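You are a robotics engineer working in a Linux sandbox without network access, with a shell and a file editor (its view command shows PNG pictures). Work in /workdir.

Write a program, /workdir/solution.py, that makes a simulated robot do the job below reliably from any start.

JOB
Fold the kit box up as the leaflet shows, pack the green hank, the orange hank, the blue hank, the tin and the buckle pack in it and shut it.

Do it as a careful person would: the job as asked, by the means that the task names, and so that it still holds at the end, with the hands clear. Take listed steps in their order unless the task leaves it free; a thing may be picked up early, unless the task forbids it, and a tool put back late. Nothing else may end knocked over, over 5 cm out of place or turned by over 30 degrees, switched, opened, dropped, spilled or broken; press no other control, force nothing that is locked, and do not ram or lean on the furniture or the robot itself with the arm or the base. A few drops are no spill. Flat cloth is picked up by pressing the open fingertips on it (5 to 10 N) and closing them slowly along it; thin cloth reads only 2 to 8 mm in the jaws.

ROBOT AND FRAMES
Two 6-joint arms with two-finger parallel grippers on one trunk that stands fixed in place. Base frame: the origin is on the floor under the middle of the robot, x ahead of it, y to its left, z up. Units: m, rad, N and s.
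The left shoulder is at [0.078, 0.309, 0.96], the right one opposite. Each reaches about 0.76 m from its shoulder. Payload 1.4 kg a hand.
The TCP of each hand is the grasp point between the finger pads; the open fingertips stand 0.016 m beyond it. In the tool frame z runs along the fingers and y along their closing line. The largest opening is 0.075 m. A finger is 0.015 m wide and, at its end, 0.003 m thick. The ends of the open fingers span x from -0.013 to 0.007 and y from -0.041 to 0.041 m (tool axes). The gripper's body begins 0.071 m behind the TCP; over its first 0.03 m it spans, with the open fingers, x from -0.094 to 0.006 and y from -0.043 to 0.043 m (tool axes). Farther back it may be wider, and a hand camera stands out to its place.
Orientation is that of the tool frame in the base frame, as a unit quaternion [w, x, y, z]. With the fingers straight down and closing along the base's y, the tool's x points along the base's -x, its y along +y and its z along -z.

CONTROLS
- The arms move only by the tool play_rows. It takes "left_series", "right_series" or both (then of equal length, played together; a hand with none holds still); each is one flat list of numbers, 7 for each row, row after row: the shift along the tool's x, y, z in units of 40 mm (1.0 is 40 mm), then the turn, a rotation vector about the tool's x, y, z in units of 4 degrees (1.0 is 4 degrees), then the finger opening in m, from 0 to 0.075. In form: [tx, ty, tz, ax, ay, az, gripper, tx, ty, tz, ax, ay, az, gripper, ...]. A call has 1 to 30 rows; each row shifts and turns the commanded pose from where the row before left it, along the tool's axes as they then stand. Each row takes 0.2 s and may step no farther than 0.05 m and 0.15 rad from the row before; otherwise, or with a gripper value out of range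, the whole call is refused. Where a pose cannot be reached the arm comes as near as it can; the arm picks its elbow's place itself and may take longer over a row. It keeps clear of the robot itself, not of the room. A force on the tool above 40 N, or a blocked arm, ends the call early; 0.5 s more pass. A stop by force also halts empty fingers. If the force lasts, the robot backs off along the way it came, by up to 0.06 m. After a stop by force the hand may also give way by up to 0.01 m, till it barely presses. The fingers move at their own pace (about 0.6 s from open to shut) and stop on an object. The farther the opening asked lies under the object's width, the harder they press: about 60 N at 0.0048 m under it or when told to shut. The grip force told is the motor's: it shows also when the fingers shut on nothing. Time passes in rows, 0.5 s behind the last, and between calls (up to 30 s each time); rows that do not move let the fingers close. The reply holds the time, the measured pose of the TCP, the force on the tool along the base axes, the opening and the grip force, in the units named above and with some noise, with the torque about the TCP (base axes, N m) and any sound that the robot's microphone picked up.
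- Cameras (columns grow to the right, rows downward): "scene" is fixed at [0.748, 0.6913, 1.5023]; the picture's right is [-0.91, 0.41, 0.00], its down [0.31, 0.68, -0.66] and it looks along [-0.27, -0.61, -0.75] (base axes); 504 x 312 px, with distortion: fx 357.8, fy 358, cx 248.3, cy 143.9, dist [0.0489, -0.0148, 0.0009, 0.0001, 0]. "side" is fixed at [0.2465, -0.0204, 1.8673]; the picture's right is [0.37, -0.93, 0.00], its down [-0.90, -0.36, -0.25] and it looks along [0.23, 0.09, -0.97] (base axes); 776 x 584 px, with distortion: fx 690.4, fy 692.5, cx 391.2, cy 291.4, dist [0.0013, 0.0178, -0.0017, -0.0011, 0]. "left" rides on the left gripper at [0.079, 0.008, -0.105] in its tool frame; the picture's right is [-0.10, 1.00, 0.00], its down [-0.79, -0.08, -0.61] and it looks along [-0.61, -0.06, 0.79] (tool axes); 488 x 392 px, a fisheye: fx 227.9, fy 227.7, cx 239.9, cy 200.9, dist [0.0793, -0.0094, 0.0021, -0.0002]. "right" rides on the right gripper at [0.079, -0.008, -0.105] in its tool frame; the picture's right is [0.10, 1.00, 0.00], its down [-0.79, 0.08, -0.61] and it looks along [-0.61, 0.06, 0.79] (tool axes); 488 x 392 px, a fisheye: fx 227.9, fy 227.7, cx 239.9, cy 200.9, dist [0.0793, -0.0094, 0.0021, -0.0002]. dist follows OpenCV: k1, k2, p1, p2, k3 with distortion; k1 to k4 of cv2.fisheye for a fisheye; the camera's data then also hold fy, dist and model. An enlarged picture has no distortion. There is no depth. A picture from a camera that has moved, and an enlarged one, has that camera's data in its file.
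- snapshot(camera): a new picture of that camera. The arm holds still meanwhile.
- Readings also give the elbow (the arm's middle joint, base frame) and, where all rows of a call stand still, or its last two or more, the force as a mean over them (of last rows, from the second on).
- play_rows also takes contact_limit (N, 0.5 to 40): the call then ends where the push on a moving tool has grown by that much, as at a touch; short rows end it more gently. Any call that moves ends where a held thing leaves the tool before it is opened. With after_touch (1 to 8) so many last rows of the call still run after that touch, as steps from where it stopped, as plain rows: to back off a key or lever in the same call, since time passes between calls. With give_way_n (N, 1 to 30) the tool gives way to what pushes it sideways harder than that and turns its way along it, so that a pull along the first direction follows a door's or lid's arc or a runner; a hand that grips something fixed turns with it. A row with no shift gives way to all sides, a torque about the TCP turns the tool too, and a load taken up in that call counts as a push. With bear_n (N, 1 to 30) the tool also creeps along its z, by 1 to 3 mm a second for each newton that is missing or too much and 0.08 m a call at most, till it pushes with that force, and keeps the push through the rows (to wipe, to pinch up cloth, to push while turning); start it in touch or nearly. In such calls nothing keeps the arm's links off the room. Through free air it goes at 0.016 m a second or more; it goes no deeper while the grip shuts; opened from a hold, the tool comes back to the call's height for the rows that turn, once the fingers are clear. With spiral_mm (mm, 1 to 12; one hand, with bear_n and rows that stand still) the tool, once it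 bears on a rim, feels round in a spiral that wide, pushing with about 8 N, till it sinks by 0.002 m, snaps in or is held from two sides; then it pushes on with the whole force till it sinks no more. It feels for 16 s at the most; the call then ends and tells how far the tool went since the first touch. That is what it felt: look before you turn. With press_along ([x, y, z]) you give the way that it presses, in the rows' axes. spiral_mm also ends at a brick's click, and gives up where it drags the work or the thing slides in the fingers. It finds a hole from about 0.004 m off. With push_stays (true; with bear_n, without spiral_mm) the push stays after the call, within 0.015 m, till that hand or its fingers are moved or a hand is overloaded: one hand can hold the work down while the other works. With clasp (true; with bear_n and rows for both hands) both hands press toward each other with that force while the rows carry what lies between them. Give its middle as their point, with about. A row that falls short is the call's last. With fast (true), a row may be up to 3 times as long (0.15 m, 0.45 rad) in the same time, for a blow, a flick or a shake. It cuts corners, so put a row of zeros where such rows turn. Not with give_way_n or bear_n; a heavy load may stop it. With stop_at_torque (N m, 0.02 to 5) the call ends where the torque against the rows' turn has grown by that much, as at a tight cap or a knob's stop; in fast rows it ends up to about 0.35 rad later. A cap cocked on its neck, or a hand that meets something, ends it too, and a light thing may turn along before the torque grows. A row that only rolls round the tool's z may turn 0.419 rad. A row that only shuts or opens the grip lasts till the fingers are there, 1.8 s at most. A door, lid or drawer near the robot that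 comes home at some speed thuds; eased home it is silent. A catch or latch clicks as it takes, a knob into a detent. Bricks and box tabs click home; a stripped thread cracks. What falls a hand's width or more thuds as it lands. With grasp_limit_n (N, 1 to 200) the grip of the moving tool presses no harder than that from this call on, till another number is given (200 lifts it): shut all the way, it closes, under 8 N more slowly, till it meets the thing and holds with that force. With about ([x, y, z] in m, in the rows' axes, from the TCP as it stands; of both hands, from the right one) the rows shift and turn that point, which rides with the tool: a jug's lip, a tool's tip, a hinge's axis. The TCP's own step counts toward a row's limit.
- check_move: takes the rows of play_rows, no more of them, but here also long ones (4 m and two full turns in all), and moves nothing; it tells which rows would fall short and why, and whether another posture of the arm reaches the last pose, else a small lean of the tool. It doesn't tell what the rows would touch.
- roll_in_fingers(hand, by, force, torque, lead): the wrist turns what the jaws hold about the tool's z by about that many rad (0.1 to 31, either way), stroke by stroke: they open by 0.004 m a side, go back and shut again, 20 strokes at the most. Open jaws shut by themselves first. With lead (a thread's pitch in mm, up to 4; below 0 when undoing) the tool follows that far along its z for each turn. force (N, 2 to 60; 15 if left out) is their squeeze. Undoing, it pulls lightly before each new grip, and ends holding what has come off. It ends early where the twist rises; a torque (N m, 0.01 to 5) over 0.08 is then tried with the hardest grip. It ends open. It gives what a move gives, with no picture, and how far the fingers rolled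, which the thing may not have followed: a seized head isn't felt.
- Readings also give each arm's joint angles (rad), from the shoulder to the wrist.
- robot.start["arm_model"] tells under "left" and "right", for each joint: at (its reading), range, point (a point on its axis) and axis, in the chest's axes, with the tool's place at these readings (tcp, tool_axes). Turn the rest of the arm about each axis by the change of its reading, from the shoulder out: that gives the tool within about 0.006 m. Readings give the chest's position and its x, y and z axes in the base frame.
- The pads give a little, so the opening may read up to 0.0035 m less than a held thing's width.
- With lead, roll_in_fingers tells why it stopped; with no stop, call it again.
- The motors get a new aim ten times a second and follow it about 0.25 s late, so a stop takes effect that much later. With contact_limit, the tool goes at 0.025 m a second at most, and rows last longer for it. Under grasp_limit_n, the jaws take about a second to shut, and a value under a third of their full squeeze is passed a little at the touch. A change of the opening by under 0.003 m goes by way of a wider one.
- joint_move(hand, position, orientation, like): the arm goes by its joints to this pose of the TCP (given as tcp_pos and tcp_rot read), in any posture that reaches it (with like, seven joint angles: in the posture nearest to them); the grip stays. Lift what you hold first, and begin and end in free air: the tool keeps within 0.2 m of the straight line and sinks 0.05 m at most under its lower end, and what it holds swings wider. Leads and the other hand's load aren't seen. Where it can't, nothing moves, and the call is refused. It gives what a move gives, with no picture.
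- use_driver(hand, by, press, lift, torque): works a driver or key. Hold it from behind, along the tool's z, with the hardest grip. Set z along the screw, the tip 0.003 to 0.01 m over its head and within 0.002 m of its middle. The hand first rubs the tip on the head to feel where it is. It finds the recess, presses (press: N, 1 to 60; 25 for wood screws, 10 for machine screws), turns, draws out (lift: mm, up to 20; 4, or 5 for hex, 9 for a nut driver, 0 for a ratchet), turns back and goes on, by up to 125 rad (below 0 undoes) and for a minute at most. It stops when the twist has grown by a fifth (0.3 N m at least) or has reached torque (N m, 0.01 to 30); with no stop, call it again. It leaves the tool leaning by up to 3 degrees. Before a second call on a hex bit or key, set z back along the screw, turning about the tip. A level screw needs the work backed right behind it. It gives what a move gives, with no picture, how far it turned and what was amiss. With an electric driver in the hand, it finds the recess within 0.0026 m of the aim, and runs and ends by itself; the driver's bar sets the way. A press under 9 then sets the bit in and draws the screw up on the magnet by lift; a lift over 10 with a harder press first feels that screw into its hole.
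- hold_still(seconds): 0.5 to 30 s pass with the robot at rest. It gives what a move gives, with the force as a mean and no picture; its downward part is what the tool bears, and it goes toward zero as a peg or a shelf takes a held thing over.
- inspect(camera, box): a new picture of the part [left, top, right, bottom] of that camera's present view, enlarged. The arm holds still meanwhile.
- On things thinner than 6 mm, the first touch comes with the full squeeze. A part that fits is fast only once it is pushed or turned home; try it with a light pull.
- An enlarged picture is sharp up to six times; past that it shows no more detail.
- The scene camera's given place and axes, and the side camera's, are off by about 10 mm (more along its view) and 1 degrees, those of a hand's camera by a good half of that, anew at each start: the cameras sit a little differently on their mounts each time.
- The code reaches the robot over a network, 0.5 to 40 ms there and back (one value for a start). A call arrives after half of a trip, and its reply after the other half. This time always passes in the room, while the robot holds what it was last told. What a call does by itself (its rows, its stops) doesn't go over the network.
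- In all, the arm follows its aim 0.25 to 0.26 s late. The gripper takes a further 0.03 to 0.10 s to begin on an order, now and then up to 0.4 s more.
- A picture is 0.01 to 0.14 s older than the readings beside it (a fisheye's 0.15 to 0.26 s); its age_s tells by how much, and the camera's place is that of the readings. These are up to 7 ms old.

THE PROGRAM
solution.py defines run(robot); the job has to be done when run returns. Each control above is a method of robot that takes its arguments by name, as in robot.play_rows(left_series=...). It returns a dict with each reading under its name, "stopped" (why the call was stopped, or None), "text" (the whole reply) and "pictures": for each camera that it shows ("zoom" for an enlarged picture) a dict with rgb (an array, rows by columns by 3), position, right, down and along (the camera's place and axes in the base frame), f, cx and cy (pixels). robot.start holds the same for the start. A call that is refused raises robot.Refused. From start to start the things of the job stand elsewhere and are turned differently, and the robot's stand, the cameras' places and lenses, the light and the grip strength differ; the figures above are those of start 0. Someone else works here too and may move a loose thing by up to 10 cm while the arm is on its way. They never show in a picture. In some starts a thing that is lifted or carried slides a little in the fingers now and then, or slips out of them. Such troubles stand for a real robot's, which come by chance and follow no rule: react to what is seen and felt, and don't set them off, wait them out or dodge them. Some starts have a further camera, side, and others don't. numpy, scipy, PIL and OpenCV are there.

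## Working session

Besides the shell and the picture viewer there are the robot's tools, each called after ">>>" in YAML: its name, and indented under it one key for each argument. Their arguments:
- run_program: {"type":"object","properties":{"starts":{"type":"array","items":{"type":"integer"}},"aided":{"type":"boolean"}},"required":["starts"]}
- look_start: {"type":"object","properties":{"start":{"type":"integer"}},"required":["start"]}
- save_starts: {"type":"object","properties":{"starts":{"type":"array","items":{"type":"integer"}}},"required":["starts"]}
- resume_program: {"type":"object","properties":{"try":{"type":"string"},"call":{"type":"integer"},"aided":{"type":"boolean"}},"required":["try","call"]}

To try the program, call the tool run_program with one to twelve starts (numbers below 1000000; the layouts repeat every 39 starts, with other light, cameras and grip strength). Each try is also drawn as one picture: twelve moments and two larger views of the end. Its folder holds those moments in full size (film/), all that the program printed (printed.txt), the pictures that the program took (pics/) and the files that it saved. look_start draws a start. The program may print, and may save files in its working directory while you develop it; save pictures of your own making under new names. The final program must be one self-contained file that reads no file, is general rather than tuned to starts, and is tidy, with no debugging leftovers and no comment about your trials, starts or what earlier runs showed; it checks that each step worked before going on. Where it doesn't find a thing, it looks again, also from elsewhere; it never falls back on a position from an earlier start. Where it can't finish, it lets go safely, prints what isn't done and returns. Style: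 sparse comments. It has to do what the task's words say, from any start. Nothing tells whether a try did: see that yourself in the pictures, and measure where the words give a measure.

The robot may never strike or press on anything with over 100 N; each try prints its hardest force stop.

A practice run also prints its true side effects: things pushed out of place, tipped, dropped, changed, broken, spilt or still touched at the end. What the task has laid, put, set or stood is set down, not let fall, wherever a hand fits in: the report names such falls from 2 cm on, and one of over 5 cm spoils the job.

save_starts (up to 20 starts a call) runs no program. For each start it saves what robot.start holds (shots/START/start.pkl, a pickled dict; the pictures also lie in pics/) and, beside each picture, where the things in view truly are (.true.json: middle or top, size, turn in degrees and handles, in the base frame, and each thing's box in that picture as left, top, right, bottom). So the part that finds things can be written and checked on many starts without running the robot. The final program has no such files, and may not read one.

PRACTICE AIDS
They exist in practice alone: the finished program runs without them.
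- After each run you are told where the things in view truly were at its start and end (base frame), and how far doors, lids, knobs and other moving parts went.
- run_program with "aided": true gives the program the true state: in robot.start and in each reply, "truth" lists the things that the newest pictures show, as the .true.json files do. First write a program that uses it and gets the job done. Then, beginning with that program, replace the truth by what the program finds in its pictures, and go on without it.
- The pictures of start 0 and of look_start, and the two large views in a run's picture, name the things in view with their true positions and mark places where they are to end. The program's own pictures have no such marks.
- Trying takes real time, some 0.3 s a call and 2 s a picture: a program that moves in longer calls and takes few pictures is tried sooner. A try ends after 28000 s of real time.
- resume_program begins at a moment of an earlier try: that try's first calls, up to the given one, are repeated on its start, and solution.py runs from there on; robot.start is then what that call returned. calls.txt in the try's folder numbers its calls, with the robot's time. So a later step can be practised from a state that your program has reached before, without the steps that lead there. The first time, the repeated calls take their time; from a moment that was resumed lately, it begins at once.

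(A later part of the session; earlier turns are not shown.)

View /workdir/pics/sides0.png

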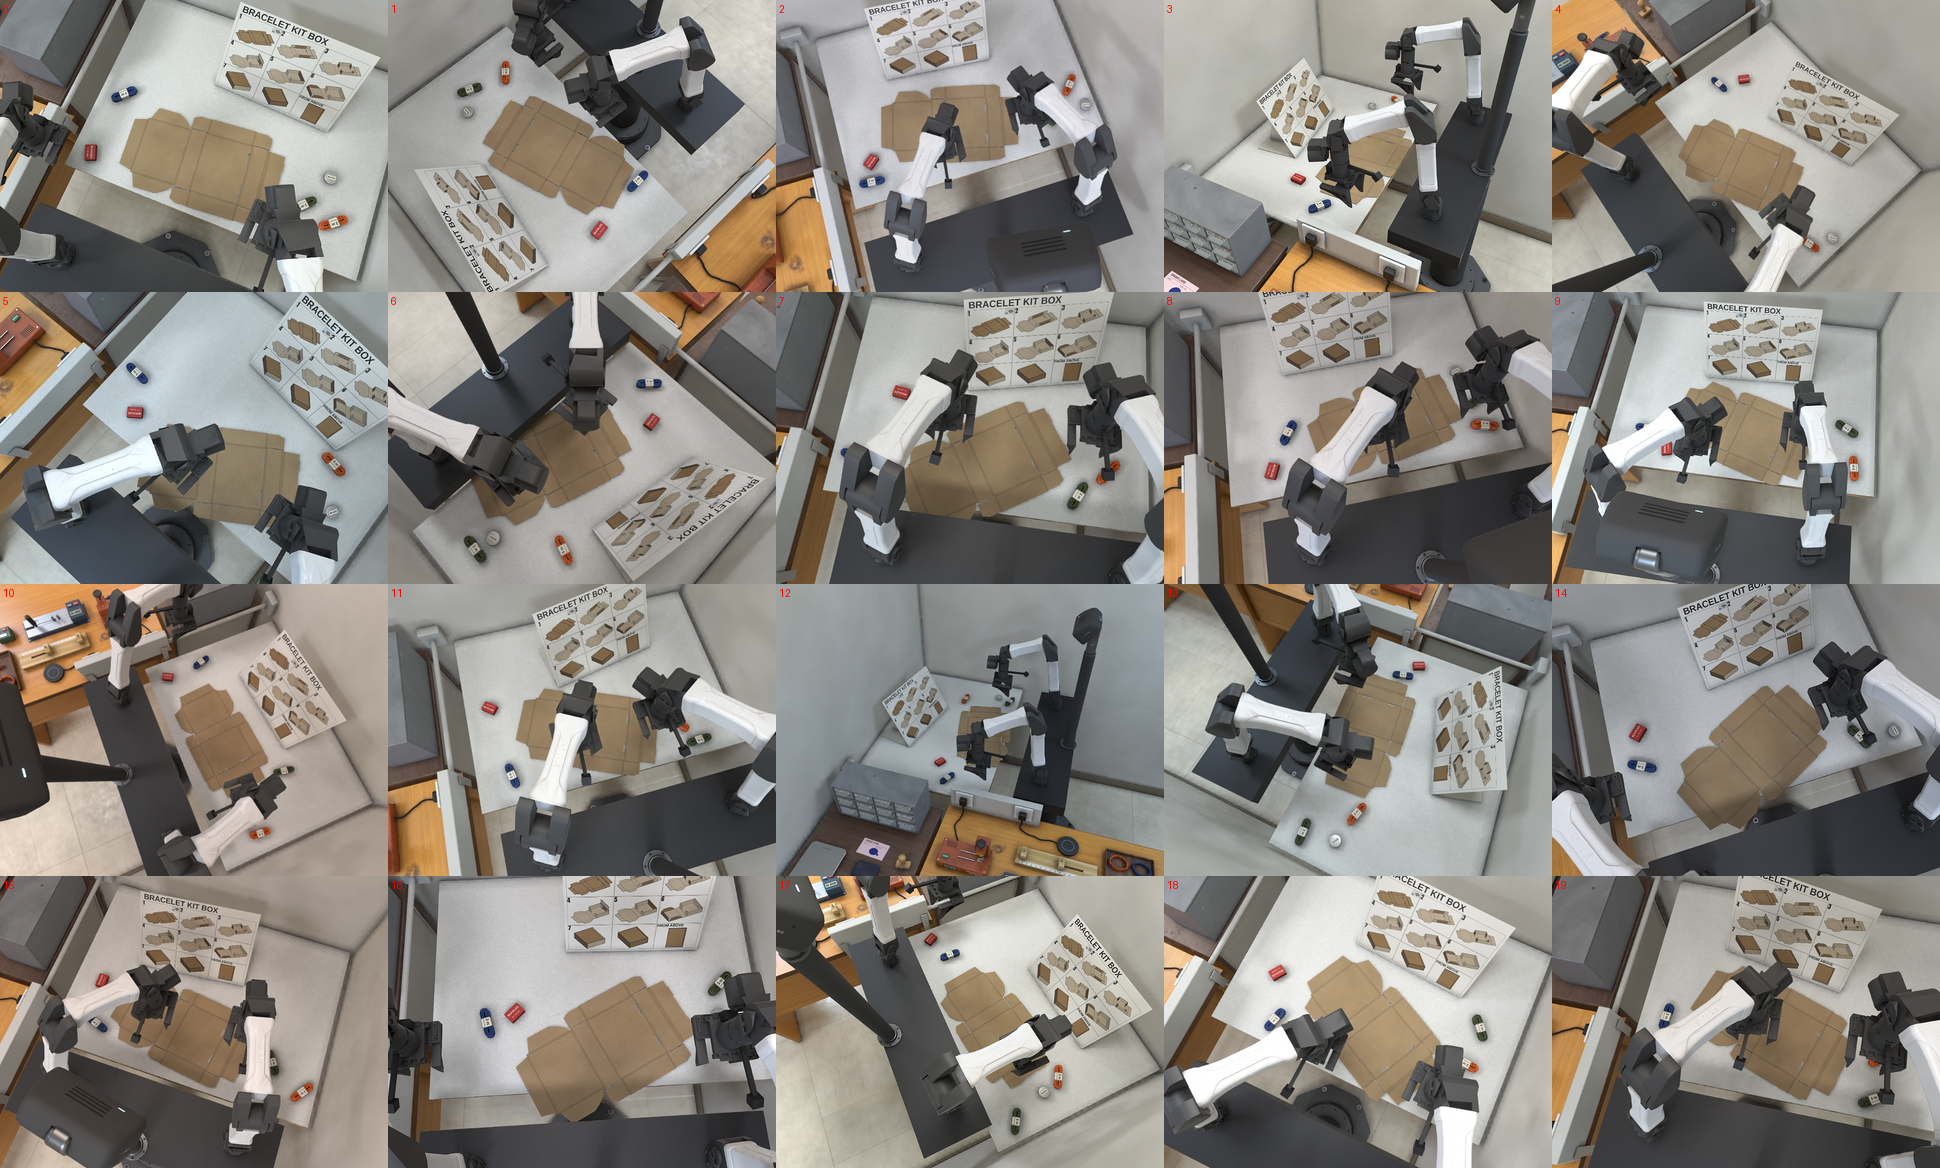

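View /workdir/pics/sides1.png

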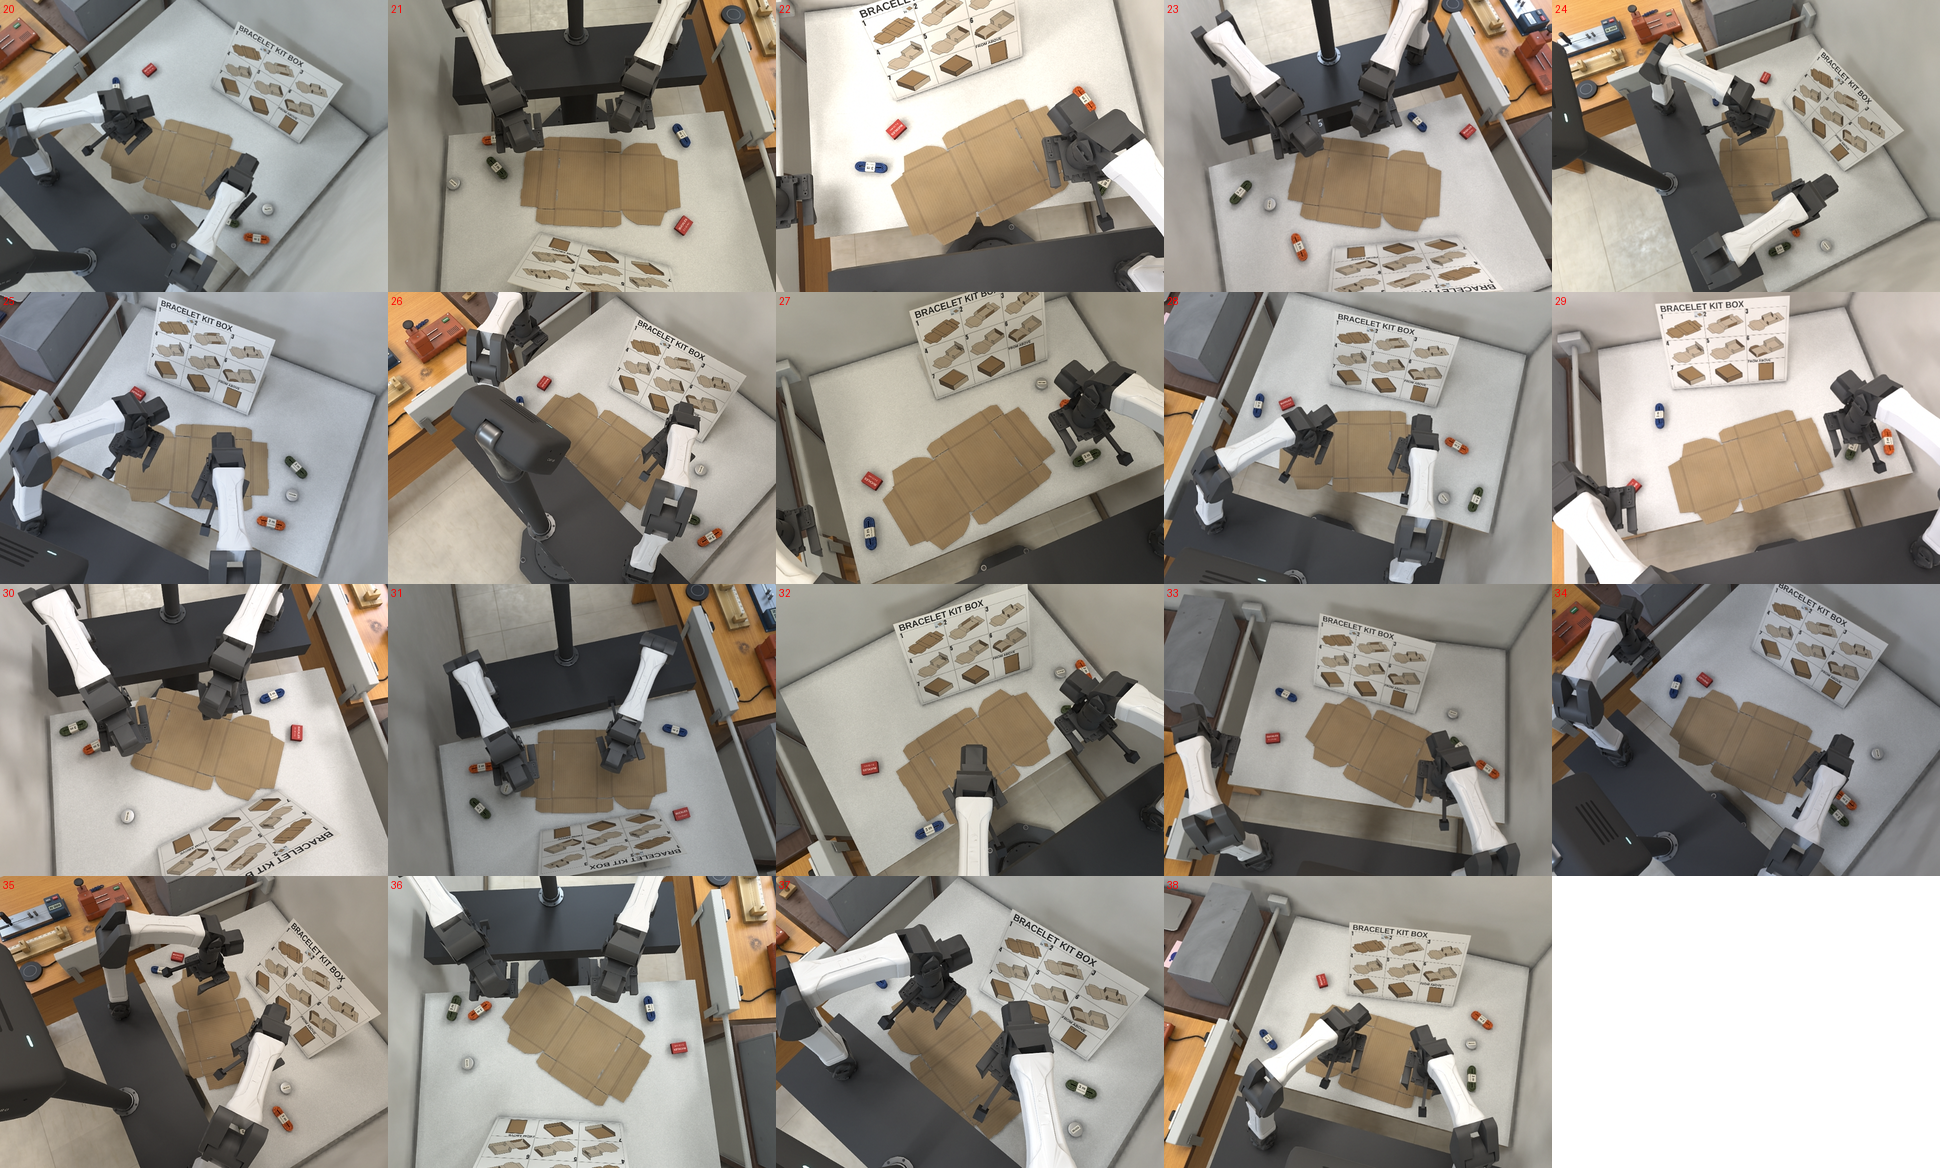

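```bash
cd /workdir; cat > solution.py <<'EOF'
import numpy as np, time, os, sys
from scipy.spatial.transform import Rotation as Rot
def Rq(q): return Rot.from_quat([q[1],q[2],q[3],q[0]]).as_matrix()
def run(robot):
    print(os.getcwd(), os.listdir('.'), os.path.exists('/workdir/shots'), os.cpu_count())
    def show(r,t0,h='right'):
        print('wall %.2f'%(time.time()-t0), 't',r['t'], r[h+'_tcp_pos'], r[h+'_tcp_rot'], r[h+'_contact_force'], r[h+'_width'], r[h+'_joint angles'], list(r.get('pictures',{}).keys()), r['stopped'])
    def rows(*a,**k):
        t0=time.time(); r=robot.play_rows(right_series=[x for row in a for x in row],**k); show(r,t0); return r
    z=[0,0,0,0,0,0,.075]
    r=rows(z); print(r['text']); print(r.keys())
    r=rows(z)
    r=rows([-1,0,0,0,0,0,.075],[-1,0,0,0,0,0,.075],[-1,0,0,0,0,0,.075])
    r=rows(z); r=rows(z); r=rows(z)
    for i in range(6): r=rows([0,0,.05,0,0,0,.075])
    for i in range(6): r=rows([0,0,-.05,0,0,0,.075])
    for i in range(6): r=rows([0,.05,0,0,0,0,.075])
    for i in range(6): r=rows([0,-.05,0,0,0,0,.075])
    r=rows(*[[0,0,.1,0,0,0,.075]]*30)
    r=rows(*[[0,0,-.1,0,0,0,.075]]*30)
    t0=time.time(); r=robot.hold_still(seconds=5); show(r,t0)
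    t0=time.time(); r=robot.snapshot(camera='right'); print(time.time()-t0, r.keys()); print(r['text'])
    t0=time.time(); r=robot.check_move(right_series=[0,0,2,0,0,0,.075]); print(time.time()-t0, r)
    t0=time.time(); r=robot.joint_move(hand='right',position=[0.4,-0.1,0.9],orientation=[0,0,1,0]); show(r,t0); print(r['text'])
    r=rows(z)
    t0=time.time(); r=robot.inspect(camera='right',box=[100,100,400,340]); print(time.time()-t0, r['text'], {a:(b if a!='rgb' else b.shape) for a,b in r['pictures']['zoom'].items()})
    t0=time.time(); r=robot.inspect(camera='right',box=[0,0,488,392]); print(time.time()-t0, r['text'], {a:(b if a!='rgb' else b.shape) for a,b in r['pictures']['zoom'].items()})
EOF
```

```text
(no output)
```

>>> run_program:
  starts: [0]

```text
start 0: the program ran to its end; ended at 42 s after 39 calls; force stops 0; side effects: none; picture: runs/004_start0/film.png
truly, at the start (base frame, m): kit box middle [0.477, -0.028, 0.741], turned 5.0 degrees; green hank middle [0.458, -0.31, 0.75], turned 135.0 degrees; kit box inside top [0.477, -0.026, 0.743], turned 5.0 degrees; orange hank middle [0.44, -0.417, 0.75], turned 129.0 degrees; blue hank middle [0.595, 0.379, 0.75], turned 136.0 degrees; tin middle [0.575, -0.369, 0.749], turned -84.0 degrees; buckle pack middle [0.365, 0.397, 0.749], turned -157.0 degrees; cord end fuser plug middle [0.38, 0.553, 0.83], turned 180.0 degrees; charging pad plug middle [0.1, 0.553, 0.83], turned 180.0 degrees; kit box left front ear middle [0.359, -0.146, 0.741], turned to -0.0 degrees (shut 90.0, open 0.0); cord end fuser cord middle [0.379, 0.641, 0.76]; kit box lid flap middle [0.451, 0.281, 0.741], turned to 0.0 degrees (shut 90.0, open 0.0); kit box left side middle [0.349, -0.039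, 0.741], turned to 0.0 degrees (shut 90.0, open 0.0); kit box left lid wing middle [0.342, 0.176, 0.741], turned to 0.0 degrees (shut 90.0, open 0.0); kit box wall top middle [0.489, -0.166, 0.741], turned to -0.0 degrees (shut 90.0, open 0.0); kit box front wall middle [0.486, -0.136, 0.741], turned to -0.0 degrees (shut 90.0, open 0.0)
truly, at the end (base frame, m): kit box middle [0.477, -0.028, 0.741], turned 5.0 degrees; green hank middle [0.458, -0.31, 0.75], turned 135.0 degrees; kit box inside top [0.477, -0.026, 0.743], turned 5.0 degrees; orange hank middle [0.44, -0.417, 0.75], turned 129.0 degrees; blue hank middle [0.595, 0.379, 0.75], turned 136.0 degrees; tin middle [0.575, -0.369, 0.749], turned -84.0 degrees; buckle pack middle [0.365, 0.397, 0.749], turned -157.0 degrees; kit box left front ear middle [0.359, -0.146, 0.741], turned to -0.0 degrees (shut 90.0, open 0.0); kit box left side middle [0.349, -0.039, 0.741], turned to 0.0 degrees (shut 90.0, open 0.0); kit box front wall middle [0.486, -0.136, 0.741], turned to -0.0 degrees (shut 90.0, open 0.0); kit box wall top middle [0.489, -0.166, 0.741], turned to -0.0 degrees (shut 90.0, open 0.0); cord end fuser plug middle [0.38, 0.553, 0.83], turned 180.0 degrees; kit box inner wall middle [0.492, -0.195, 0.741], turned to -0.0 degrees (shut 90.0, open 0.0); kit box left back ear middle [0.34, 0.068, 0.741], turned to 0.0 degrees (shut 90.0, open 0.0); kit box back wall middle [0.468, 0.08, 0.741], turned to -0.0 degrees (shut 90.0, open 0.0); charging pad plug middle [0.1, 0.553, 0.83], turned 180.0 degrees
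truly, parts that move: kit box left front ear turns from 90 (shut) to 0 (open) degrees: -0 at the start, -0 to -0 on the way, -0 at the end; kit box lid flap turns from 90 (shut) to 0 (open) degrees: 0 at the start, 0 to 0 on the way, 0 at the end; kit box left side turns from 90 (shut) to 0 (open) degrees: 0 at the start, 0 to 0 on the way, 0 at the end; kit box left lid wing turns from 90 (shut) to 0 (open) degrees: 0 at the start, 0 to 0 on the way, 0 at the end; kit box wall top turns from 90 (shut) to 0 (open) degrees: -0 at the start, -0 to -0 on the way, -0 at the end; kit box front wall turns from 90 (shut) to 0 (open) degrees: -0 at the start, -0 to -0 on the way, -0 at the end; kit box inner wall turns from 90 (shut) to 0 (open) degrees: -0 at the start, -0 to -0 on the way, -0 at the end; kit box left back ear turns from 90 (shut) to 0 (open) degrees: 0 at the start, 0 to 0 on the way, 0 at the end
[0.328, 0.393, 0.0, 1.21, 1.529, 1.566, 0.33] [] None
wall 1.08 t 21.9 [0.3667, -0.1809, 1.0158] [0.005, 0.001, 1.0, 0.004] [1.4, 1.3, 0.8] 0.0754 [0.325, 0.393, 0.0, 1.21, 1.529, 1.566, 0.326] [] None
wall 7.16 t 28.4 [0.3677, -0.1811, 0.9017] [0.008, 0.002, 1.0, 0.005] [1.1, 0.6, 1.0] 0.0754 [0.323, 0.398, 0.0, 1.658, 1.07, 1.566, 0.328] [] None
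wall 8.86 t 34.9 [0.3656, -0.1831, 1.0131] [0.001, 0.002, 1.0, 0.003] [-4.3, -1.5, -2.9] 0.0754 [0.321, 0.389, 0.0, 1.223, 1.524, 1.566, 0.325] [] None
wall 6.28 t 40.4 [0.3659, -0.1831, 1.0134] [0.002, 0.002, 1.0, 0.003] [-3.2, -1.0, -2.4] 0.0754 [0.319, 0.389, 0.0, 1.223, 1.524, 1.566, 0.325] [] None
1.7272934913635254 dict_keys(['stopped', 'text', 'taken', 'pictures'])
taken
0.16705894470214844 {'stopped': None, 'text': 'every row is in reach', 'every row is in reach': '', 'pictures': {}}
wall 1.25 t 41.3 [0.4003, -0.1002, 0.9008] [-0.003, -0.003, 1.0, 0.003] [6.3, 3.2, 0.9] 0.0754 [0.478, 0.667, 0.0, 1.251, 1.227, 1.564, 0.471] [] None
t: 41.3
left_tcp_pos: [0.2793, 0.4429, 0.9493]
left_tcp_rot: [-0.003, -0.003, 1.0, 0.004]
left_contact_force: [0.4, 1.0, 0.0]
left_torque: [0.02, -0.03, 0.03]
left_width: 0.075
left_grip_force: 0.1
left_joint angles: [-0.492, 0.113, 0.0, 1.829, 1.201, 1.581, -0.487]
left_elbow: [0.1047, 0.3229, 1.2225]
right_tcp_pos: [0.4003, -0.1002, 0.9008]
right_tcp_rot: [-0.003, -0.003, 1.0, 0.003]
right_contact_force: [6.3, 3.2, 0.9]
right_torque: [-0.01, 0.08, 0.06]
right_width: 0.0754
right_grip_force: 0.1
right_joint angles: [0.478, 0.667, 0.0, 1.251, 1.227, 1.564, 0.471]
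right_elbow: [0.2226, -0.2154, 1.1692]
chest position: [-0.0001, 0.0, 0.9601]
chest axes: [[1.0, 0.0, 0.0], [0.0, 1.0, 0.0], [0.0, 0.0, 1.0]]
wall 1.05 t 42.0 [0.4001, -0.1, 0.9005] [-0.003, -0.003, 1.0, 0.002] [2.7, 1.4, 0.3] 0.0754 [0.478, 0.667, 0.0, 1.251, 1.227, 1.564, 0.471] [] None
1.6682376861572266 1.27 times; it has an f, cx and cy of its own {'position': array([ 0.3213, -0.1076,  1.0054]), 'right': array([-0.1021,  0.9947,  0.005 ]), 'down': array([0.79  , 0.078 , 0.6081]), 'along': array([ 0.6045,  0.066 , -0.7938]), 'f': 290.2, 'cx': 222.4, 'cy': 207.1, 'age_s': 0.207, 'rgb': (488, 488, 3)}
1.1556026935577393 0.50 times; it has an f, cx and cy of its own {'position': array([ 0.3213, -0.1076,  1.0054]), 'right': array([-0.1021,  0.9947,  0.005 ]), 'down': array([0.79  , 0.078 , 0.6081]), 'along': array([ 0.6045,  0.066 , -0.7938]), 'f': 113.8, 'cx': 243.8, 'cy': 243.8, 'age_s': 0.217, 'rgb': (488, 488, 3)}
```

```bash
cd /workdir; d=$(ls -d runs/* | tail -1); cut -c1-400 $d/printed.txt; ls $d/pics | head -20; head -5 $d/calls.txt | cut -c1-300
```

```text
/workdir/runs/004_start0 ['.link', 'solution.py', 'printed.txt', 'pics'] True 2
wall 1.08 t 0.8 [0.2779, -0.1845, 1.0172] [-0.003, 0.0, 1.0, 0.003] [-0.3, 0.8, -0.1] 0.0754 [0.412, 0.063, 0.0, 1.613, 1.468, 1.564, 0.412] [] None
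t: 0.8
left_tcp_pos: [0.2793, 0.4427, 0.9492]
left_tcp_rot: [-0.003, -0.003, 1.0, 0.004]
left_contact_force: [0.3, 0.2, 0.3]
left_mean force: [0.1, -0.15, 0.24]
left_torque: [0.04, 0.0, 0.01]
left_width: 0.075
left_grip_force: 0.0
left_joint angles: [-0.492, 0.113, 0.0, 1.829, 1.201, 1.581, -0.487]
left_elbow: [0.1047, 0.3229, 1.2225]
right_tcp_pos: [0.2779, -0.1845, 1.0172]
right_tcp_rot: [-0.003, 0.0, 1.0, 0.003]
right_contact_force: [-0.3, 0.8, -0.1]
right_mean force: [-0.08, -0.08, -0.15]
right_torque: [-0.01, 0.03, 0.0]
right_width: 0.0754
right_grip_force: 0.1
right_joint angles: [0.412, 0.063, 0.0, 1.613, 1.468, 1.564, 0.412]
right_elbow: [0.0943, -0.286, 1.2241]
right joints allow a turn about the tool's z of: [1.571, -2.618]
chest position: [-0.0001, 0.0, 0.9601]
chest axes: [[1.0, 0.0, 0.0], [0.0, 1.0, 0.0], [0.0, 0.0, 1.0]]
dict_keys(['stopped', 'text', 't', 'left_tcp_pos', 'left_tcp_rot', 'left_contact_force', 'left_mean force', 'left_torque', 'left_width', 'left_grip_force', 'left_joint angles', 'left_elbow', 'right_tcp_pos', 'right_tcp_rot', 'right_contact_force', 'right_mean force', 'right_torque', 'right_width', 'right_grip_force', 'right_joint angles', 'right_elbow', "right joints allow a turn about the tool's 
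wall 0.95 t 1.5 [0.2779, -0.1845, 1.0172] [-0.003, 0.0, 1.0, 0.003] [0.3, -0.2, 0.2] 0.0754 [0.412, 0.063, 0.0, 1.613, 1.468, 1.564, 0.412] [] None
wall 1.42 t 2.6 [0.3641, -0.1837, 1.0155] [0.0, 0.002, 1.0, 0.003] [-4.9, -1.6, -3.0] 0.0754 [0.319, 0.386, 0.0, 1.22, 1.534, 1.566, 0.323] [] None
wall 0.92 t 3.3 [0.3647, -0.1835, 1.0152] [0.0, 0.002, 1.0, 0.003] [-4.4, -0.7, -2.7] 0.0754 [0.319, 0.389, 0.0, 1.216, 1.532, 1.566, 0.323] [] None
wall 0.88 t 4.0 [0.3647, -0.1836, 1.0152] [0.0, 0.002, 1.0, 0.003] [-4.8, -1.1, -3.0] 0.0754 [0.319, 0.389, 0.0, 1.216, 1.532, 1.566, 0.323] [] None
wall 0.82 t 4.7 [0.3648, -0.1836, 1.0153] [0.0, 0.002, 1.0, 0.003] [-4.4, -1.1, -2.3] 0.0754 [0.319, 0.389, 0.0, 1.216, 1.532, 1.566, 0.323] [] None
wall 0.85 t 5.4 [0.3648, -0.1835, 1.0151] [0.0, 0.002, 1.0, 0.003] [-3.5, -0.7, -1.5] 0.0754 [0.319, 0.389, 0.0, 1.216, 1.532, 1.566, 0.323] [] None
wall 1.66 t 6.2 [0.3661, -0.1837, 1.0144] [0.002, 0.002, 1.0, 0.003] [3.7, 1.7, 3.1] 0.0754 [0.319, 0.391, 0.0, 1.218, 1.527, 1.567, 0.321] [] None
wall 1.04 t 6.9 [0.3674, -0.1833, 1.0131] [0.004, 0.002, 1.0, 0.003] [3.3, 2.0, 3.2] 0.0754 [0.318, 0.391, 0.0, 1.222, 1.518, 1.566, 0.321] [] None
wall 0.98 t 7.7 [0.3674, -0.183, 1.0108] [0.003, 0.002, 1.0, 0.003] [1.9, 0.7, 2.0] 0.0754 [0.319, 0.391, 0.0, 1.232, 1.51, 1.566, 0.321] [] None
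wall 0.99 t 8.4 [0.367, -0.183, 1.0088] [0.002, 0.001, 1.0, 0.004] [1.4, 0.1, 1.9] 0.0754 [0.319, 0.391, 0.0, 1.241, 1.504, 1.566, 0.321] [] None
wall 0.99 t 9.1 [0.3674, -0.1834, 1.0057] [0.002, 0.002, 1.0, 0.004] [0.8, 1.0, 0.8] 0.0754 [0.318, 0.389, 0.0, 1.253, 1.492, 1.566, 0.321] [] None
wall 1.12 t 9.8 [0.367, -0.1825, 1.0057] [0.002, 0.001, 1.0, 0.003] [0.7, 0.1, 0.5] 0.0754 [0.321, 0.389, 0.0, 1.253, 1.494, 1.566, 0.323] [] None
wall 0.92 t 10.5 [0.3656, -0.1837, 1.0065] [-0.002, 0.002, 1.0, 0.002] [-3.0, -0.6, -1.9] 0.0754 [0.319, 0.391, 0.0, 1.251, 1.503, 1.566, 0.321] [] None
wall 1.71 t 11.2 [0.3655, -0.1838, 1.0082] [-0.002, 0.002, 1.0, 0.002] [-3.1, -1.1, -2.4] 0.0754 [0.318, 0.391, 0.0, 1.244, 1.51, 1.566, 0.321] [] None
wall 1.08 t 11.9 [0.3662, -0.1838, 1.0127] [0.001, 0.002, 1.0, 0.002] [-4.6, -0.6, -4.5] 0.0754 [0.318, 0.391, 0.0, 1.225, 1.522, 1.566, 0.321] [] None
wall 1.01 t 12.6 [0.3668, -0.1833, 1.0151] [0.003, 0.001, 1.0, 0.004] [-4.5, -2.1, -3.6] 0.0754 [0.319, 0.391, 0.0, 1.213, 1.529, 1.566, 0.321] [] None
wall 1.02 t 13.3 [0.3669, -0.1833, 1.015] [0.003, 0.001, 1.0, 0.004] [-6.1, -1.3, -3.6] 0.0754 [0.319, 0.391, 0.0, 1.215, 1.527, 1.566, 0.321] [] None
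wall 1.10 t 14.1 [0.3662, -0.1821, 1.015] [0.003, 0.0, 1.0, 0.004] [-2.6, -1.9, -1.2] 0.0754 [0.323, 0.391, 0.0, 1.215, 1.527, 1.566, 0.323] [] None
wall 0.92 t 14.8 [0.366, -0.1812, 1.0152] [0.003, 0.0, 1.0, 0.004] [-2.3, -2.0, -2.5] 0.0754 [0.325, 0.391, 0.0, 1.213, 1.529, 1.566, 0.326] [] None
wall 0.99 t 15.5 [0.3656, -0.1804, 1.0151] [0.003, 0.0, 1.0, 0.004] [-2.8, -2.0, -2.9] 0.0754 [0.328, 0.391, 0.0, 1.213, 1.529, 1.566, 0.328] [] None
wall 0.87 t 16.2 [0.3656, -0.1784, 1.0156] [0.004, 0.0, 1.0, 0.004] [-4.7, -1.8, -3.7] 0.0754 [0.333, 0.391, 0.0, 1.211, 1.529, 1.566, 0.332] [] None
wall 1.52 t 16.9 [0.365, -0.1762, 1.0156] [0.004, 0.0, 1.0, 0.004] [-4.6, -3.0, -2.9] 0.0754 [0.339, 0.393, 0.0, 1.21, 1.529, 1.566, 0.339] [] None
wall 0.98 t 17.6 [0.3645, -0.1743, 1.0159] [0.004, -0.002, 1.0, 0.004] [-4.6, -2.7, -2.9] 0.0754 [0.344, 0.393, 0.0, 1.208, 1.529, 1.566, 0.34] [] None
wall 0.81 t 18.3 [0.3646, -0.1745, 1.0158] [0.004, -0.002, 1.0, 0.004] [-6.6, -2.7, -3.3] 0.0754 [0.342, 0.393, 0.0, 1.208, 1.529, 1.566, 0.34] [] None
wall 1.01 t 19.0 [0.3651, -0.1755, 1.0156] [0.004, 0.0, 1.0, 0.004] [-2.3, -0.5, -2.0] 0.0754 [0.34, 0.393, 0.0, 1.208, 1.529, 1.566, 0.339] [] None
wall 0.95 t 19.8 [0.3652, -0.176, 1.0156] [0.005, 0.0, 1.0, 0.004] [-0.7, -0.2, 0.6] 0.0754 [0.339, 0.393, 0.0, 1.208, 1.529, 1.566, 0.339] [] None
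wall 1.10 t 20.5 [0.3658, -0.177, 1.0157] [0.005, 0.001, 1.0, 0.004] [-0.3, 0.7, 0.4] 0.0754 [0.335, 0.393, 0.0, 1.208, 1.529, 1.566, 0.337] [] None
wall 0.87 t 21.2 [0.3667, -0.1799, 1.0155] [0.005, 0.001, 1.0, 0.004] [1.2, 1.2, 0.7] 0.0754 [0.328, 0.393, 0.0, 1.21, 1.529, 1.566, 0.33] [] None
wall 1.08 t 21.9 [0.3667, -0.1809, 1.0158] [0.005, 0.001, 1.0, 0.004] [1.4, 1.3, 0.8] 0.0754 [0.325, 0.393, 0.0, 1.21, 1.529, 1.566, 0.326] [] None
wall 7.16 t 28.4 [0.3677, -0.1811, 0.9017] [0.008, 0.002, 1.0, 0.005] [1.1, 0.6, 1.0] 0.0754 [0.323, 0.398, 0.0, 1.658, 1.07, 1.566, 0.328] [] None
wall 8.86 t 34.9 [0.3656, -0.1831, 1.0131] [0.001, 0.002, 1.0, 0.003] [-4.3, -1.5, -2.9] 0.0754 [0.321, 0.389, 0.0, 1.223, 1.524, 1.566, 0.325] [] None
wall 6.28 t 40.4 [0.3659, -0.1831, 1.0134] [0.002, 0.002, 1.0, 0.003] [-3.2, -1.0, -2.4] 0.0754 [0.319, 0.389, 0.0, 1.223, 1.524, 1.566, 0.325] [] None
1.7272934913635254 dict_keys(['stopped', 'text', 'taken', 'pictures'])
taken
0.16705894470214844 {'stopped': None, 'text': 'every row is in reach', 'every row is in reach': '', 'pictures': {}}
wall 1.25 t 41.3 [0.4003, -0.1002, 0.9008] [-0.003, -0.003, 1.0, 0.003] [6.3, 3.2, 0.9] 0.0754 [0.478, 0.667, 0.0, 1.251, 1.227, 1.564, 0.471] [] None
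t: 41.3
left_tcp_pos: [0.2793, 0.4429, 0.9493]
left_tcp_rot: [-0.003, -0.003, 1.0, 0.004]
left_contact_force: [0.4, 1.0, 0.0]
left_torque: [0.02, -0.03, 0.03]
left_width: 0.075
left_grip_force: 0.1
left_joint angles: [-0.492, 0.113, 0.0, 1.829, 1.201, 1.581, -0.487]
left_elbow: [0.1047, 0.3229, 1.2225]
right_tcp_pos: [0.4003, -0.1002, 0.9008]
right_tcp_rot: [-0.003, -0.003, 1.0, 0.003]
right_contact_force: [6.3, 3.2, 0.9]
right_torque: [-0.01, 0.08, 0.06]
right_width: 0.0754
right_grip_force: 0.1
right_joint angles: [0.478, 0.667, 0.0, 1.251, 1.227, 1.564, 0.471]
right_elbow: [0.2226, -0.2154, 1.1692]
chest position: [-0.0001, 0.0, 0.9601]
chest axes: [[1.0, 0.0, 0.0], [0.0, 1.0, 0.0], [0.0, 0.0, 1.0]]
wall 1.05 t 42.0 [0.4001, -0.1, 0.9005] [-0.003, -0.003, 1.0, 0.002] [2.7, 1.4, 0.3] 0.0754 [0.478, 0.667, 0.0, 1.251, 1.227, 1.564, 0.471] [] None
1.6682376861572266 1.27 times; it has an f, cx and cy of its own {'position': array([ 0.3213, -0.1076,  1.0054]), 'right': array([-0.1021,  0.9947,  0.005 ]), 'down': array([0.79  , 0.078 , 0.6081]), 'along': array([ 0.6045,  0.066 , -0.7938]), 'f': 290.2, 'cx': 222.4, 'cy': 207.1, 'age_s': 0.207, 'rgb': (488, 488, 3)}
1.1556026935577393 0.50 times; it has an f, cx and cy of its own {'position': array([ 0.3213, -0.1076,  1.0054]), 'right': array([-0.1021,  0.9947,  0.005 ]), 'down': array([0.79  , 0.078 , 0.6081]), 'along': array([ 0.6045,  0.066 , -0.7938]), 'f': 113.8, 'cx': 243.8, 'cy': 243.8, 'age_s': 0.217, 'rgb': (488, 488, 3)}
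000_left.json
000_left.png
000_right.json
000_right.png
000_scene.json
000_scene.png
000_side.json
000_side.png
041_right.json
041_right.png
045_zoom.json
045_zoom.png
046_zoom.json
046_zoom.png
1 0.8 s play_rows
2 1.5 s play_rows
3 2.6 s play_rows
4 3.3 s play_rows
5 4.0 s play_rows
```

```bash
mkdir -p /workdir/dev; cd /workdir; cat > dev/base.py <<'EOF'
import numpy as np, cv2, pickle, time, os, json
from scipy.spatial.transform import Rotation as Rot
np.set_printoptions(precision=4, suppress=True, linewidth=200)
def Rq(q): return Rot.from_quat([q[1],q[2],q[3],q[0]]).as_matrix()
def qR(R):
    x,y,z,w=Rot.from_matrix(R).as_quat(); return [float(w),float(x),float(y),float(z)]
def expm(v): return cv2.Rodrigues(np.asarray(v,float))[0]
def logm(R): return Rot.from_matrix(R).as_rotvec()
def unit(v): v=np.asarray(v,float); return v/np.linalg.norm(v)
def frame(z,y):
    z=unit(z); y=np.asarray(y,float); y=unit(y-z*(y@z)); return np.c_[np.cross(y,z),y,z]
def Rz(a): return expm([0,0,a])
rad=np.radians; deg=np.degrees
J=[0,1,3,4,5,6]
class Kin:
    def __init__(s,m,chest=(0,0,.96)):
        s.q0=np.array(m['at'])[J]; s.lim=np.array(m['range'])[J]
        s.pt=np.array(m['point'])[J]+chest; s.ax=np.array([unit(a) for a in np.array(m['axis'])[J]])
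        s.p=np.array(m['tcp'])+chest; A=np.array(m['tool_axes']).T; u,_,v=np.linalg.svd(A); s.R=u@v
    def fk(s,q,full=False):
        R=np.eye(3); t=np.zeros(3); P=[];A=[]
        for i in range(6):
            P.append(R@s.pt[i]+t); A.append(R@s.ax[i])
            E=expm(s.ax[i]*(q[i]-s.q0[i])); t=t+R@(s.pt[i]-E@s.pt[i]); R=R@E
        p=R@s.p+t; R=R@s.R
        if full: return p,R,np.array(P),np.array(A)
        return p,R
    def jac(s,q):
        p,R,P,A=s.fk(q,True); return p,R,np.vstack([np.cross(A,p-P).T,A.T])
    def ik(s,p,R,q=None,n=40):
        q=np.array(s.q0 if q is None else q,float)
        for _ in range(n):
            a,B,Jm=s.jac(q); e=np.r_[p-a,.2*logm(R@B.T)]
            if np.linalg.norm(e)<2e-4: break
            Jm[3:]*=.2
            d=Jm.T@np.linalg.solve(Jm@Jm.T+1e-4*np.eye(6),e)
            q=np.clip(q+d*min(1,.5/np.abs(d).max()),s.lim[:,0],s.lim[:,1])
        return q,np.linalg.norm(e)
def project(c,P):
    P=np.asarray(P,float); Q=(P-c['position'])@np.array([c['right'],c['down'],c['along']]).T
    x,y,z=Q[...,0],Q[...,1],Q[...,2]
    if c.get('model')=='fisheye':
        r=np.hypot(x,y)+1e-12; t=np.arctan2(r,z); k=c['dist']; t2=t*t
        d=t*(1+t2*(k[0]+t2*(k[1]+t2*(k[2]+t2*k[3]))))/r; u,v=x*d,y*d
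    else:
        z=np.maximum(z,1e-3); u,v=x/z,y/z
        if 'dist' in c:
            k=c['dist']; r2=u*u+v*v; g=1+r2*(k[0]+r2*(k[1]+r2*k[4]))
            u,v=u*g+2*k[2]*u*v+k[3]*(r2+2*u*u), v*g+k[2]*(r2+2*v*v)+2*k[3]*u*v
    return np.stack([c['f']*u+c['cx'],c.get('fy',c['f'])*v+c['cy']],-1)
def loadpic(path):
    c=json.load(open(path+'.json')); c={k:(np.array(v,float) if isinstance(v,list) else v) for k,v in c.items()}
    c['rgb']=cv2.imread(path+'.png')[...,::-1].copy(); return c
def save(path,rgb): cv2.imwrite(path,np.ascontiguousarray(rgb[...,::-1]))
def sheet(ims,cols,path,scale=1):
    ims=[cv2.resize(i,None,fx=scale,fy=scale,interpolation=cv2.INTER_AREA if scale<1 else cv2.INTER_CUBIC) for i in ims]
    h=max(i.shape[0] for i in ims); w=max(i.shape[1] for i in ims); n=-(-len(ims)//cols)
    W=np.full((n*h,cols*w,3),255,np.uint8)
    for k,i in enumerate(ims):
        W[k//cols*h:k//cols*h+i.shape[0],k%cols*w:k%cols*w+i.shape[1]]=i
        cv2.putText(W,str(k),(k%cols*w+3,k//cols*h+14),0,.5,(255,0,0),1)
    save(path,W)
EOF
cat > solution.py <<'EOF'
import sys; sys.path.insert(0,'/workdir/dev')
from base import *
def run(robot):
    K={h:Kin(robot.start['arm_model'][h]) for h in('left','right')}
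    data=[]
    def jm(h,p,R):
        try: return robot.joint_move(hand=h,position=list(map(float,p)),orientation=qR(R))
        except robot.Refused as e: print('refused',h,p,str(e)[:150]); return None
    D=frame([0,0,-1],[0,1,0])
    jm('right',[.25,-.45,.98],D)
    for b in ([225,205,405,340],[225,290,405,425],[330,220,510,355],[330,320,510,455],[430,240,590,360],[430,340,590,460]):
        robot.inspect(camera='side',box=b)
    # gripper held level under the side camera
    for k,(R,w) in enumerate([(frame([1,0,0],[0,1,0]),.075),(frame([1,0,0],[0,0,1]),.075),(frame([1,0,0],[0,0,1]),0),(frame([1,0,0],[0,1,0]),0),(frame([1,0,0],[0,.7,.7]),.075)]):
        r=jm('right',[.5,-.2,1.2],R)
        if r is None: continue
        r=robot.play_rows(right_series=[0,0,0,0,0,0,w])
        c=robot.start['pictures']['side']; u=project(c,np.array(r['right_tcp_pos'])-R[:,2]*.07)
        robot.inspect(camera='side',box=[int(u[0]-150),int(u[1]-112),int(u[0]+150),int(u[1]+112)])
        u=project(c,np.array(r['right_tcp_pos'])-R[:,2]*.025)
        robot.inspect(camera='side',box=[int(u[0]-70),int(u[1]-52),int(u[0]+70),int(u[1]+52)])
        print(k,r['right_tcp_pos'],r['right_tcp_rot'],r['right_width'])
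    jm('right',[.3,-.2,1.0],D)
    rng=np.random.default_rng(0)
    for h,sg in(('right',-1),('left',1)):
        n=0
        while n<12:
            p=np.array([rng.uniform(.33,.55),sg*rng.uniform(-.05,.25)+.03,rng.uniform(.82,.93)])
            to=np.array([.47,.04,0])-p; a=np.arctan2(to[1],to[0])*.6+rng.uniform(-.5,.5)
            R=Rz(a)@expm([rng.uniform(-.4,.4),-rng.uniform(-.1,.7),0])@D
            q,e=K[h].ik(p,R)
            if e>1e-3: continue
            r=jm(h,p,R); n+=1
            if r is None: continue
            r=robot.play_rows(**{h+'_series':[0,0,0,0,0,0,.075 if n%2 else 0]})
            c=robot.snapshot(camera=h)['pictures'][h]
            data.append((h,r,c,p,R))
        jm(h,[.28,sg*.42,.98],D)
    pickle.dump((robot.start,data),open('data.pkl','wb'))
EOF
```

```text
(no output)
```

>>> run_program:
  starts: [0]

```text
start 0: the program crashed; ended at 4 s after 10 calls; force stops 0; side effects: none; picture: runs/005_start0/film.png
truly, at the start (base frame, m): kit box middle [0.477, -0.028, 0.741], turned 5.0 degrees; green hank middle [0.458, -0.31, 0.75], turned 135.0 degrees; kit box inside top [0.477, -0.026, 0.743], turned 5.0 degrees; orange hank middle [0.44, -0.417, 0.75], turned 129.0 degrees; blue hank middle [0.595, 0.379, 0.75], turned 136.0 degrees; tin middle [0.575, -0.369, 0.749], turned -84.0 degrees; buckle pack middle [0.365, 0.397, 0.749], turned -157.0 degrees; cord end fuser plug middle [0.38, 0.553, 0.83], turned 180.0 degrees; charging pad plug middle [0.1, 0.553, 0.83], turned 180.0 degrees; kit box left front ear middle [0.359, -0.146, 0.741], turned to -0.0 degrees (shut 90.0, open 0.0); cord end fuser cord middle [0.379, 0.641, 0.76]; kit box lid flap middle [0.451, 0.281, 0.741], turned to 0.0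 degrees (shut 90.0, open 0.0); kit box left side middle [0.349, -0.039, 0.741], turned to 0.0 degrees (shut 90.0, open 0.0); kit box left lid wing middle [0.342, 0.176, 0.741], turned to 0.0 degrees (shut 90.0, open 0.0); kit box wall top middle [0.489, -0.166, 0.741], turned to -0.0 degrees (shut 90.0, open 0.0); kit box front wall middle [0.486, -0.136, 0.741], turned to -0.0 degrees (shut 90.0, open 0.0)
truly, at the end (base frame, m): kit box middle [0.477, -0.028, 0.741], turned 5.0 degrees; green hank middle [0.458, -0.31, 0.75], turned 135.0 degrees; kit box inside top [0.477, -0.026, 0.743], turned 5.0 degrees; orange hank middle [0.44, -0.417, 0.75], turned 129.0 degrees; blue hank middle [0.595, 0.379, 0.75], turned 136.0 degrees; tin middle [0.575, -0.369, 0.749], turned -84.0 degrees; buckle pack middle [0.365, 0.397, 0.749], turned -157.0 degrees; cord end fuser plug middle [0.38, 0.553, 0.83], turned 180.0 degrees; charging pad plug middle [0.1, 0.553, 0.83], turned 180.0 degrees; cord end fuser cord middle [0.379, 0.641, 0.76]; kit box lid flap middle [0.451, 0.281, 0.741], turned to 0.0 degrees (shut 90.0, open 0.0); kit box left lid wing middle [0.342, 0.176, 0.741], turned to 0.0 degrees (shut 90.0, open 0.0); kit box lid middle [0.459, 0.182, 0.741], turned to 0.0 degrees (shut 90.0, open 0.0); cord end fuser middle [0.3, 0.8, 0.813], turned 180.0 degrees; fuser power key middle [0.375, 0.83, 0.792], slid to -0.0 (shut 0.0, open 0.002); kit box left back ear middle [0.34, 0.068, 0.741], turned to 0.0 degrees (shut 90.0, open 0.0)
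truly, parts that move: kit box left front ear turns from 90 (shut) to 0 (open) degrees: -0 at the start, -0 to -0 on the way, -0 at the end; kit box lid flap turns from 90 (shut) to 0 (open) degrees: 0 at the start, 0 to 0 on the way, 0 at the end; kit box left side turns from 90 (shut) to 0 (open) degrees: 0 at the start, 0 to 0 on the way, 0 at the end; kit box left lid wing turns from 90 (shut) to 0 (open) degrees: 0 at the start, 0 to 0 on the way, 0 at the end; kit box wall top turns from 90 (shut) to 0 (open) degrees: -0 at the start, -0 to -0 on the way, -0 at the end; kit box front wall turns from 90 (shut) to 0 (open) degrees: -0 at the start, -0 to -0 on the way, -0 at the end; kit box lid turns from 90 (shut) to 0 (open) degrees: 0 at the start, 0 to 0 on the way, 0 at the end; fuser power key slides from 0 (shut) to 2 (open) mm: -0 at the start, -0 to -0 on the way, -0 at the end
Traceback (most recent call last):
  File "solution.py", line 19, in run
    robot.inspect(camera='side',box=[int(u[0]-150),int(u[1]-112),int(u[0]+150),int(u[1]+112)])
    ~~~~~~~~~~~~~^^^^^^^^^^^^^^^^^^^^^^^^^^^^^^^^^^^^^^^^^^^^^^^^^^^^^^^^^^^^^^^^^^^^^^^^^^^^^
Refused: 782 is not a number from 0 to 776
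```

```bash
cd /workdir; d=$(ls -d runs/* | tail -1); echo $d; ls $d/pics | grep png | tr '\n' ' '; python3 - <<EOF
import sys,glob; sys.path.insert(0,'dev')
from base import *
f=sorted(glob.glob('$d/pics/*zoom.png'))
sheet([cv2.imread(x)[...,::-1] for x in f[6:]],4,'pics/a.png',.62)
EOF
```

```text
runs/005_start0
000_left.png 000_right.png 000_scene.png 000_side.png 002_zoom.png 003_zoom.png 004_zoom.png 005_zoom.png 006_zoom.png 007_zoom.png Traceback (most recent call last):
  File "<stdin>", line 4, in <module>
  File "/workdir/dev/base.py", line 57, in sheet
    h=max(i.shape[0] for i in ims); w=max(i.shape[1] for i in ims); n=-(-len(ims)//cols)
ValueError: max() iterable argument is empty
```

View /workdir/pics/a.png

```text
The path /workdir/pics/a.png does not exist. Please provide a valid path.
```

```bash
cd /workdir; cat >> dev/base.py <<'EOF'
def zoom(robot,name,c,P,half):
    u=project(c,P); H,W=c['rgb'].shape[:2]; hy=half*H/W if name in('side','scene') else half
    x=np.clip(u[0],half,W-half); y=np.clip(u[1],hy,H-hy)
    return robot.inspect(camera=name,box=[int(x-half),int(y-hy),int(x+half),int(y+hy)])['pictures']['zoom']
EOF
python3 - <<'EOF'
s=open('solution.py').read()
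a=s.index("        c=robot.start['pictures']['side']; u="); b=s.index("        print(k,r['right_tcp_pos']")
s=s[:a]+"""        c=robot.start['pictures']['side']
        zoom(robot,'side',c,np.array(r['right_tcp_pos'])-R[:,2]*.07,150)
        zoom(robot,'side',c,np.array(r['right_tcp_pos'])-R[:,2]*.025,70)
"""+s[b:]
s=s.replace("[.5,-.2,1.2]","[.5,-.05,1.2]")
s=s.replace("    for b in ([225","    for b in () and ([225")
open('solution.py','w').write(s)
EOF
```

```text
(no output)
```

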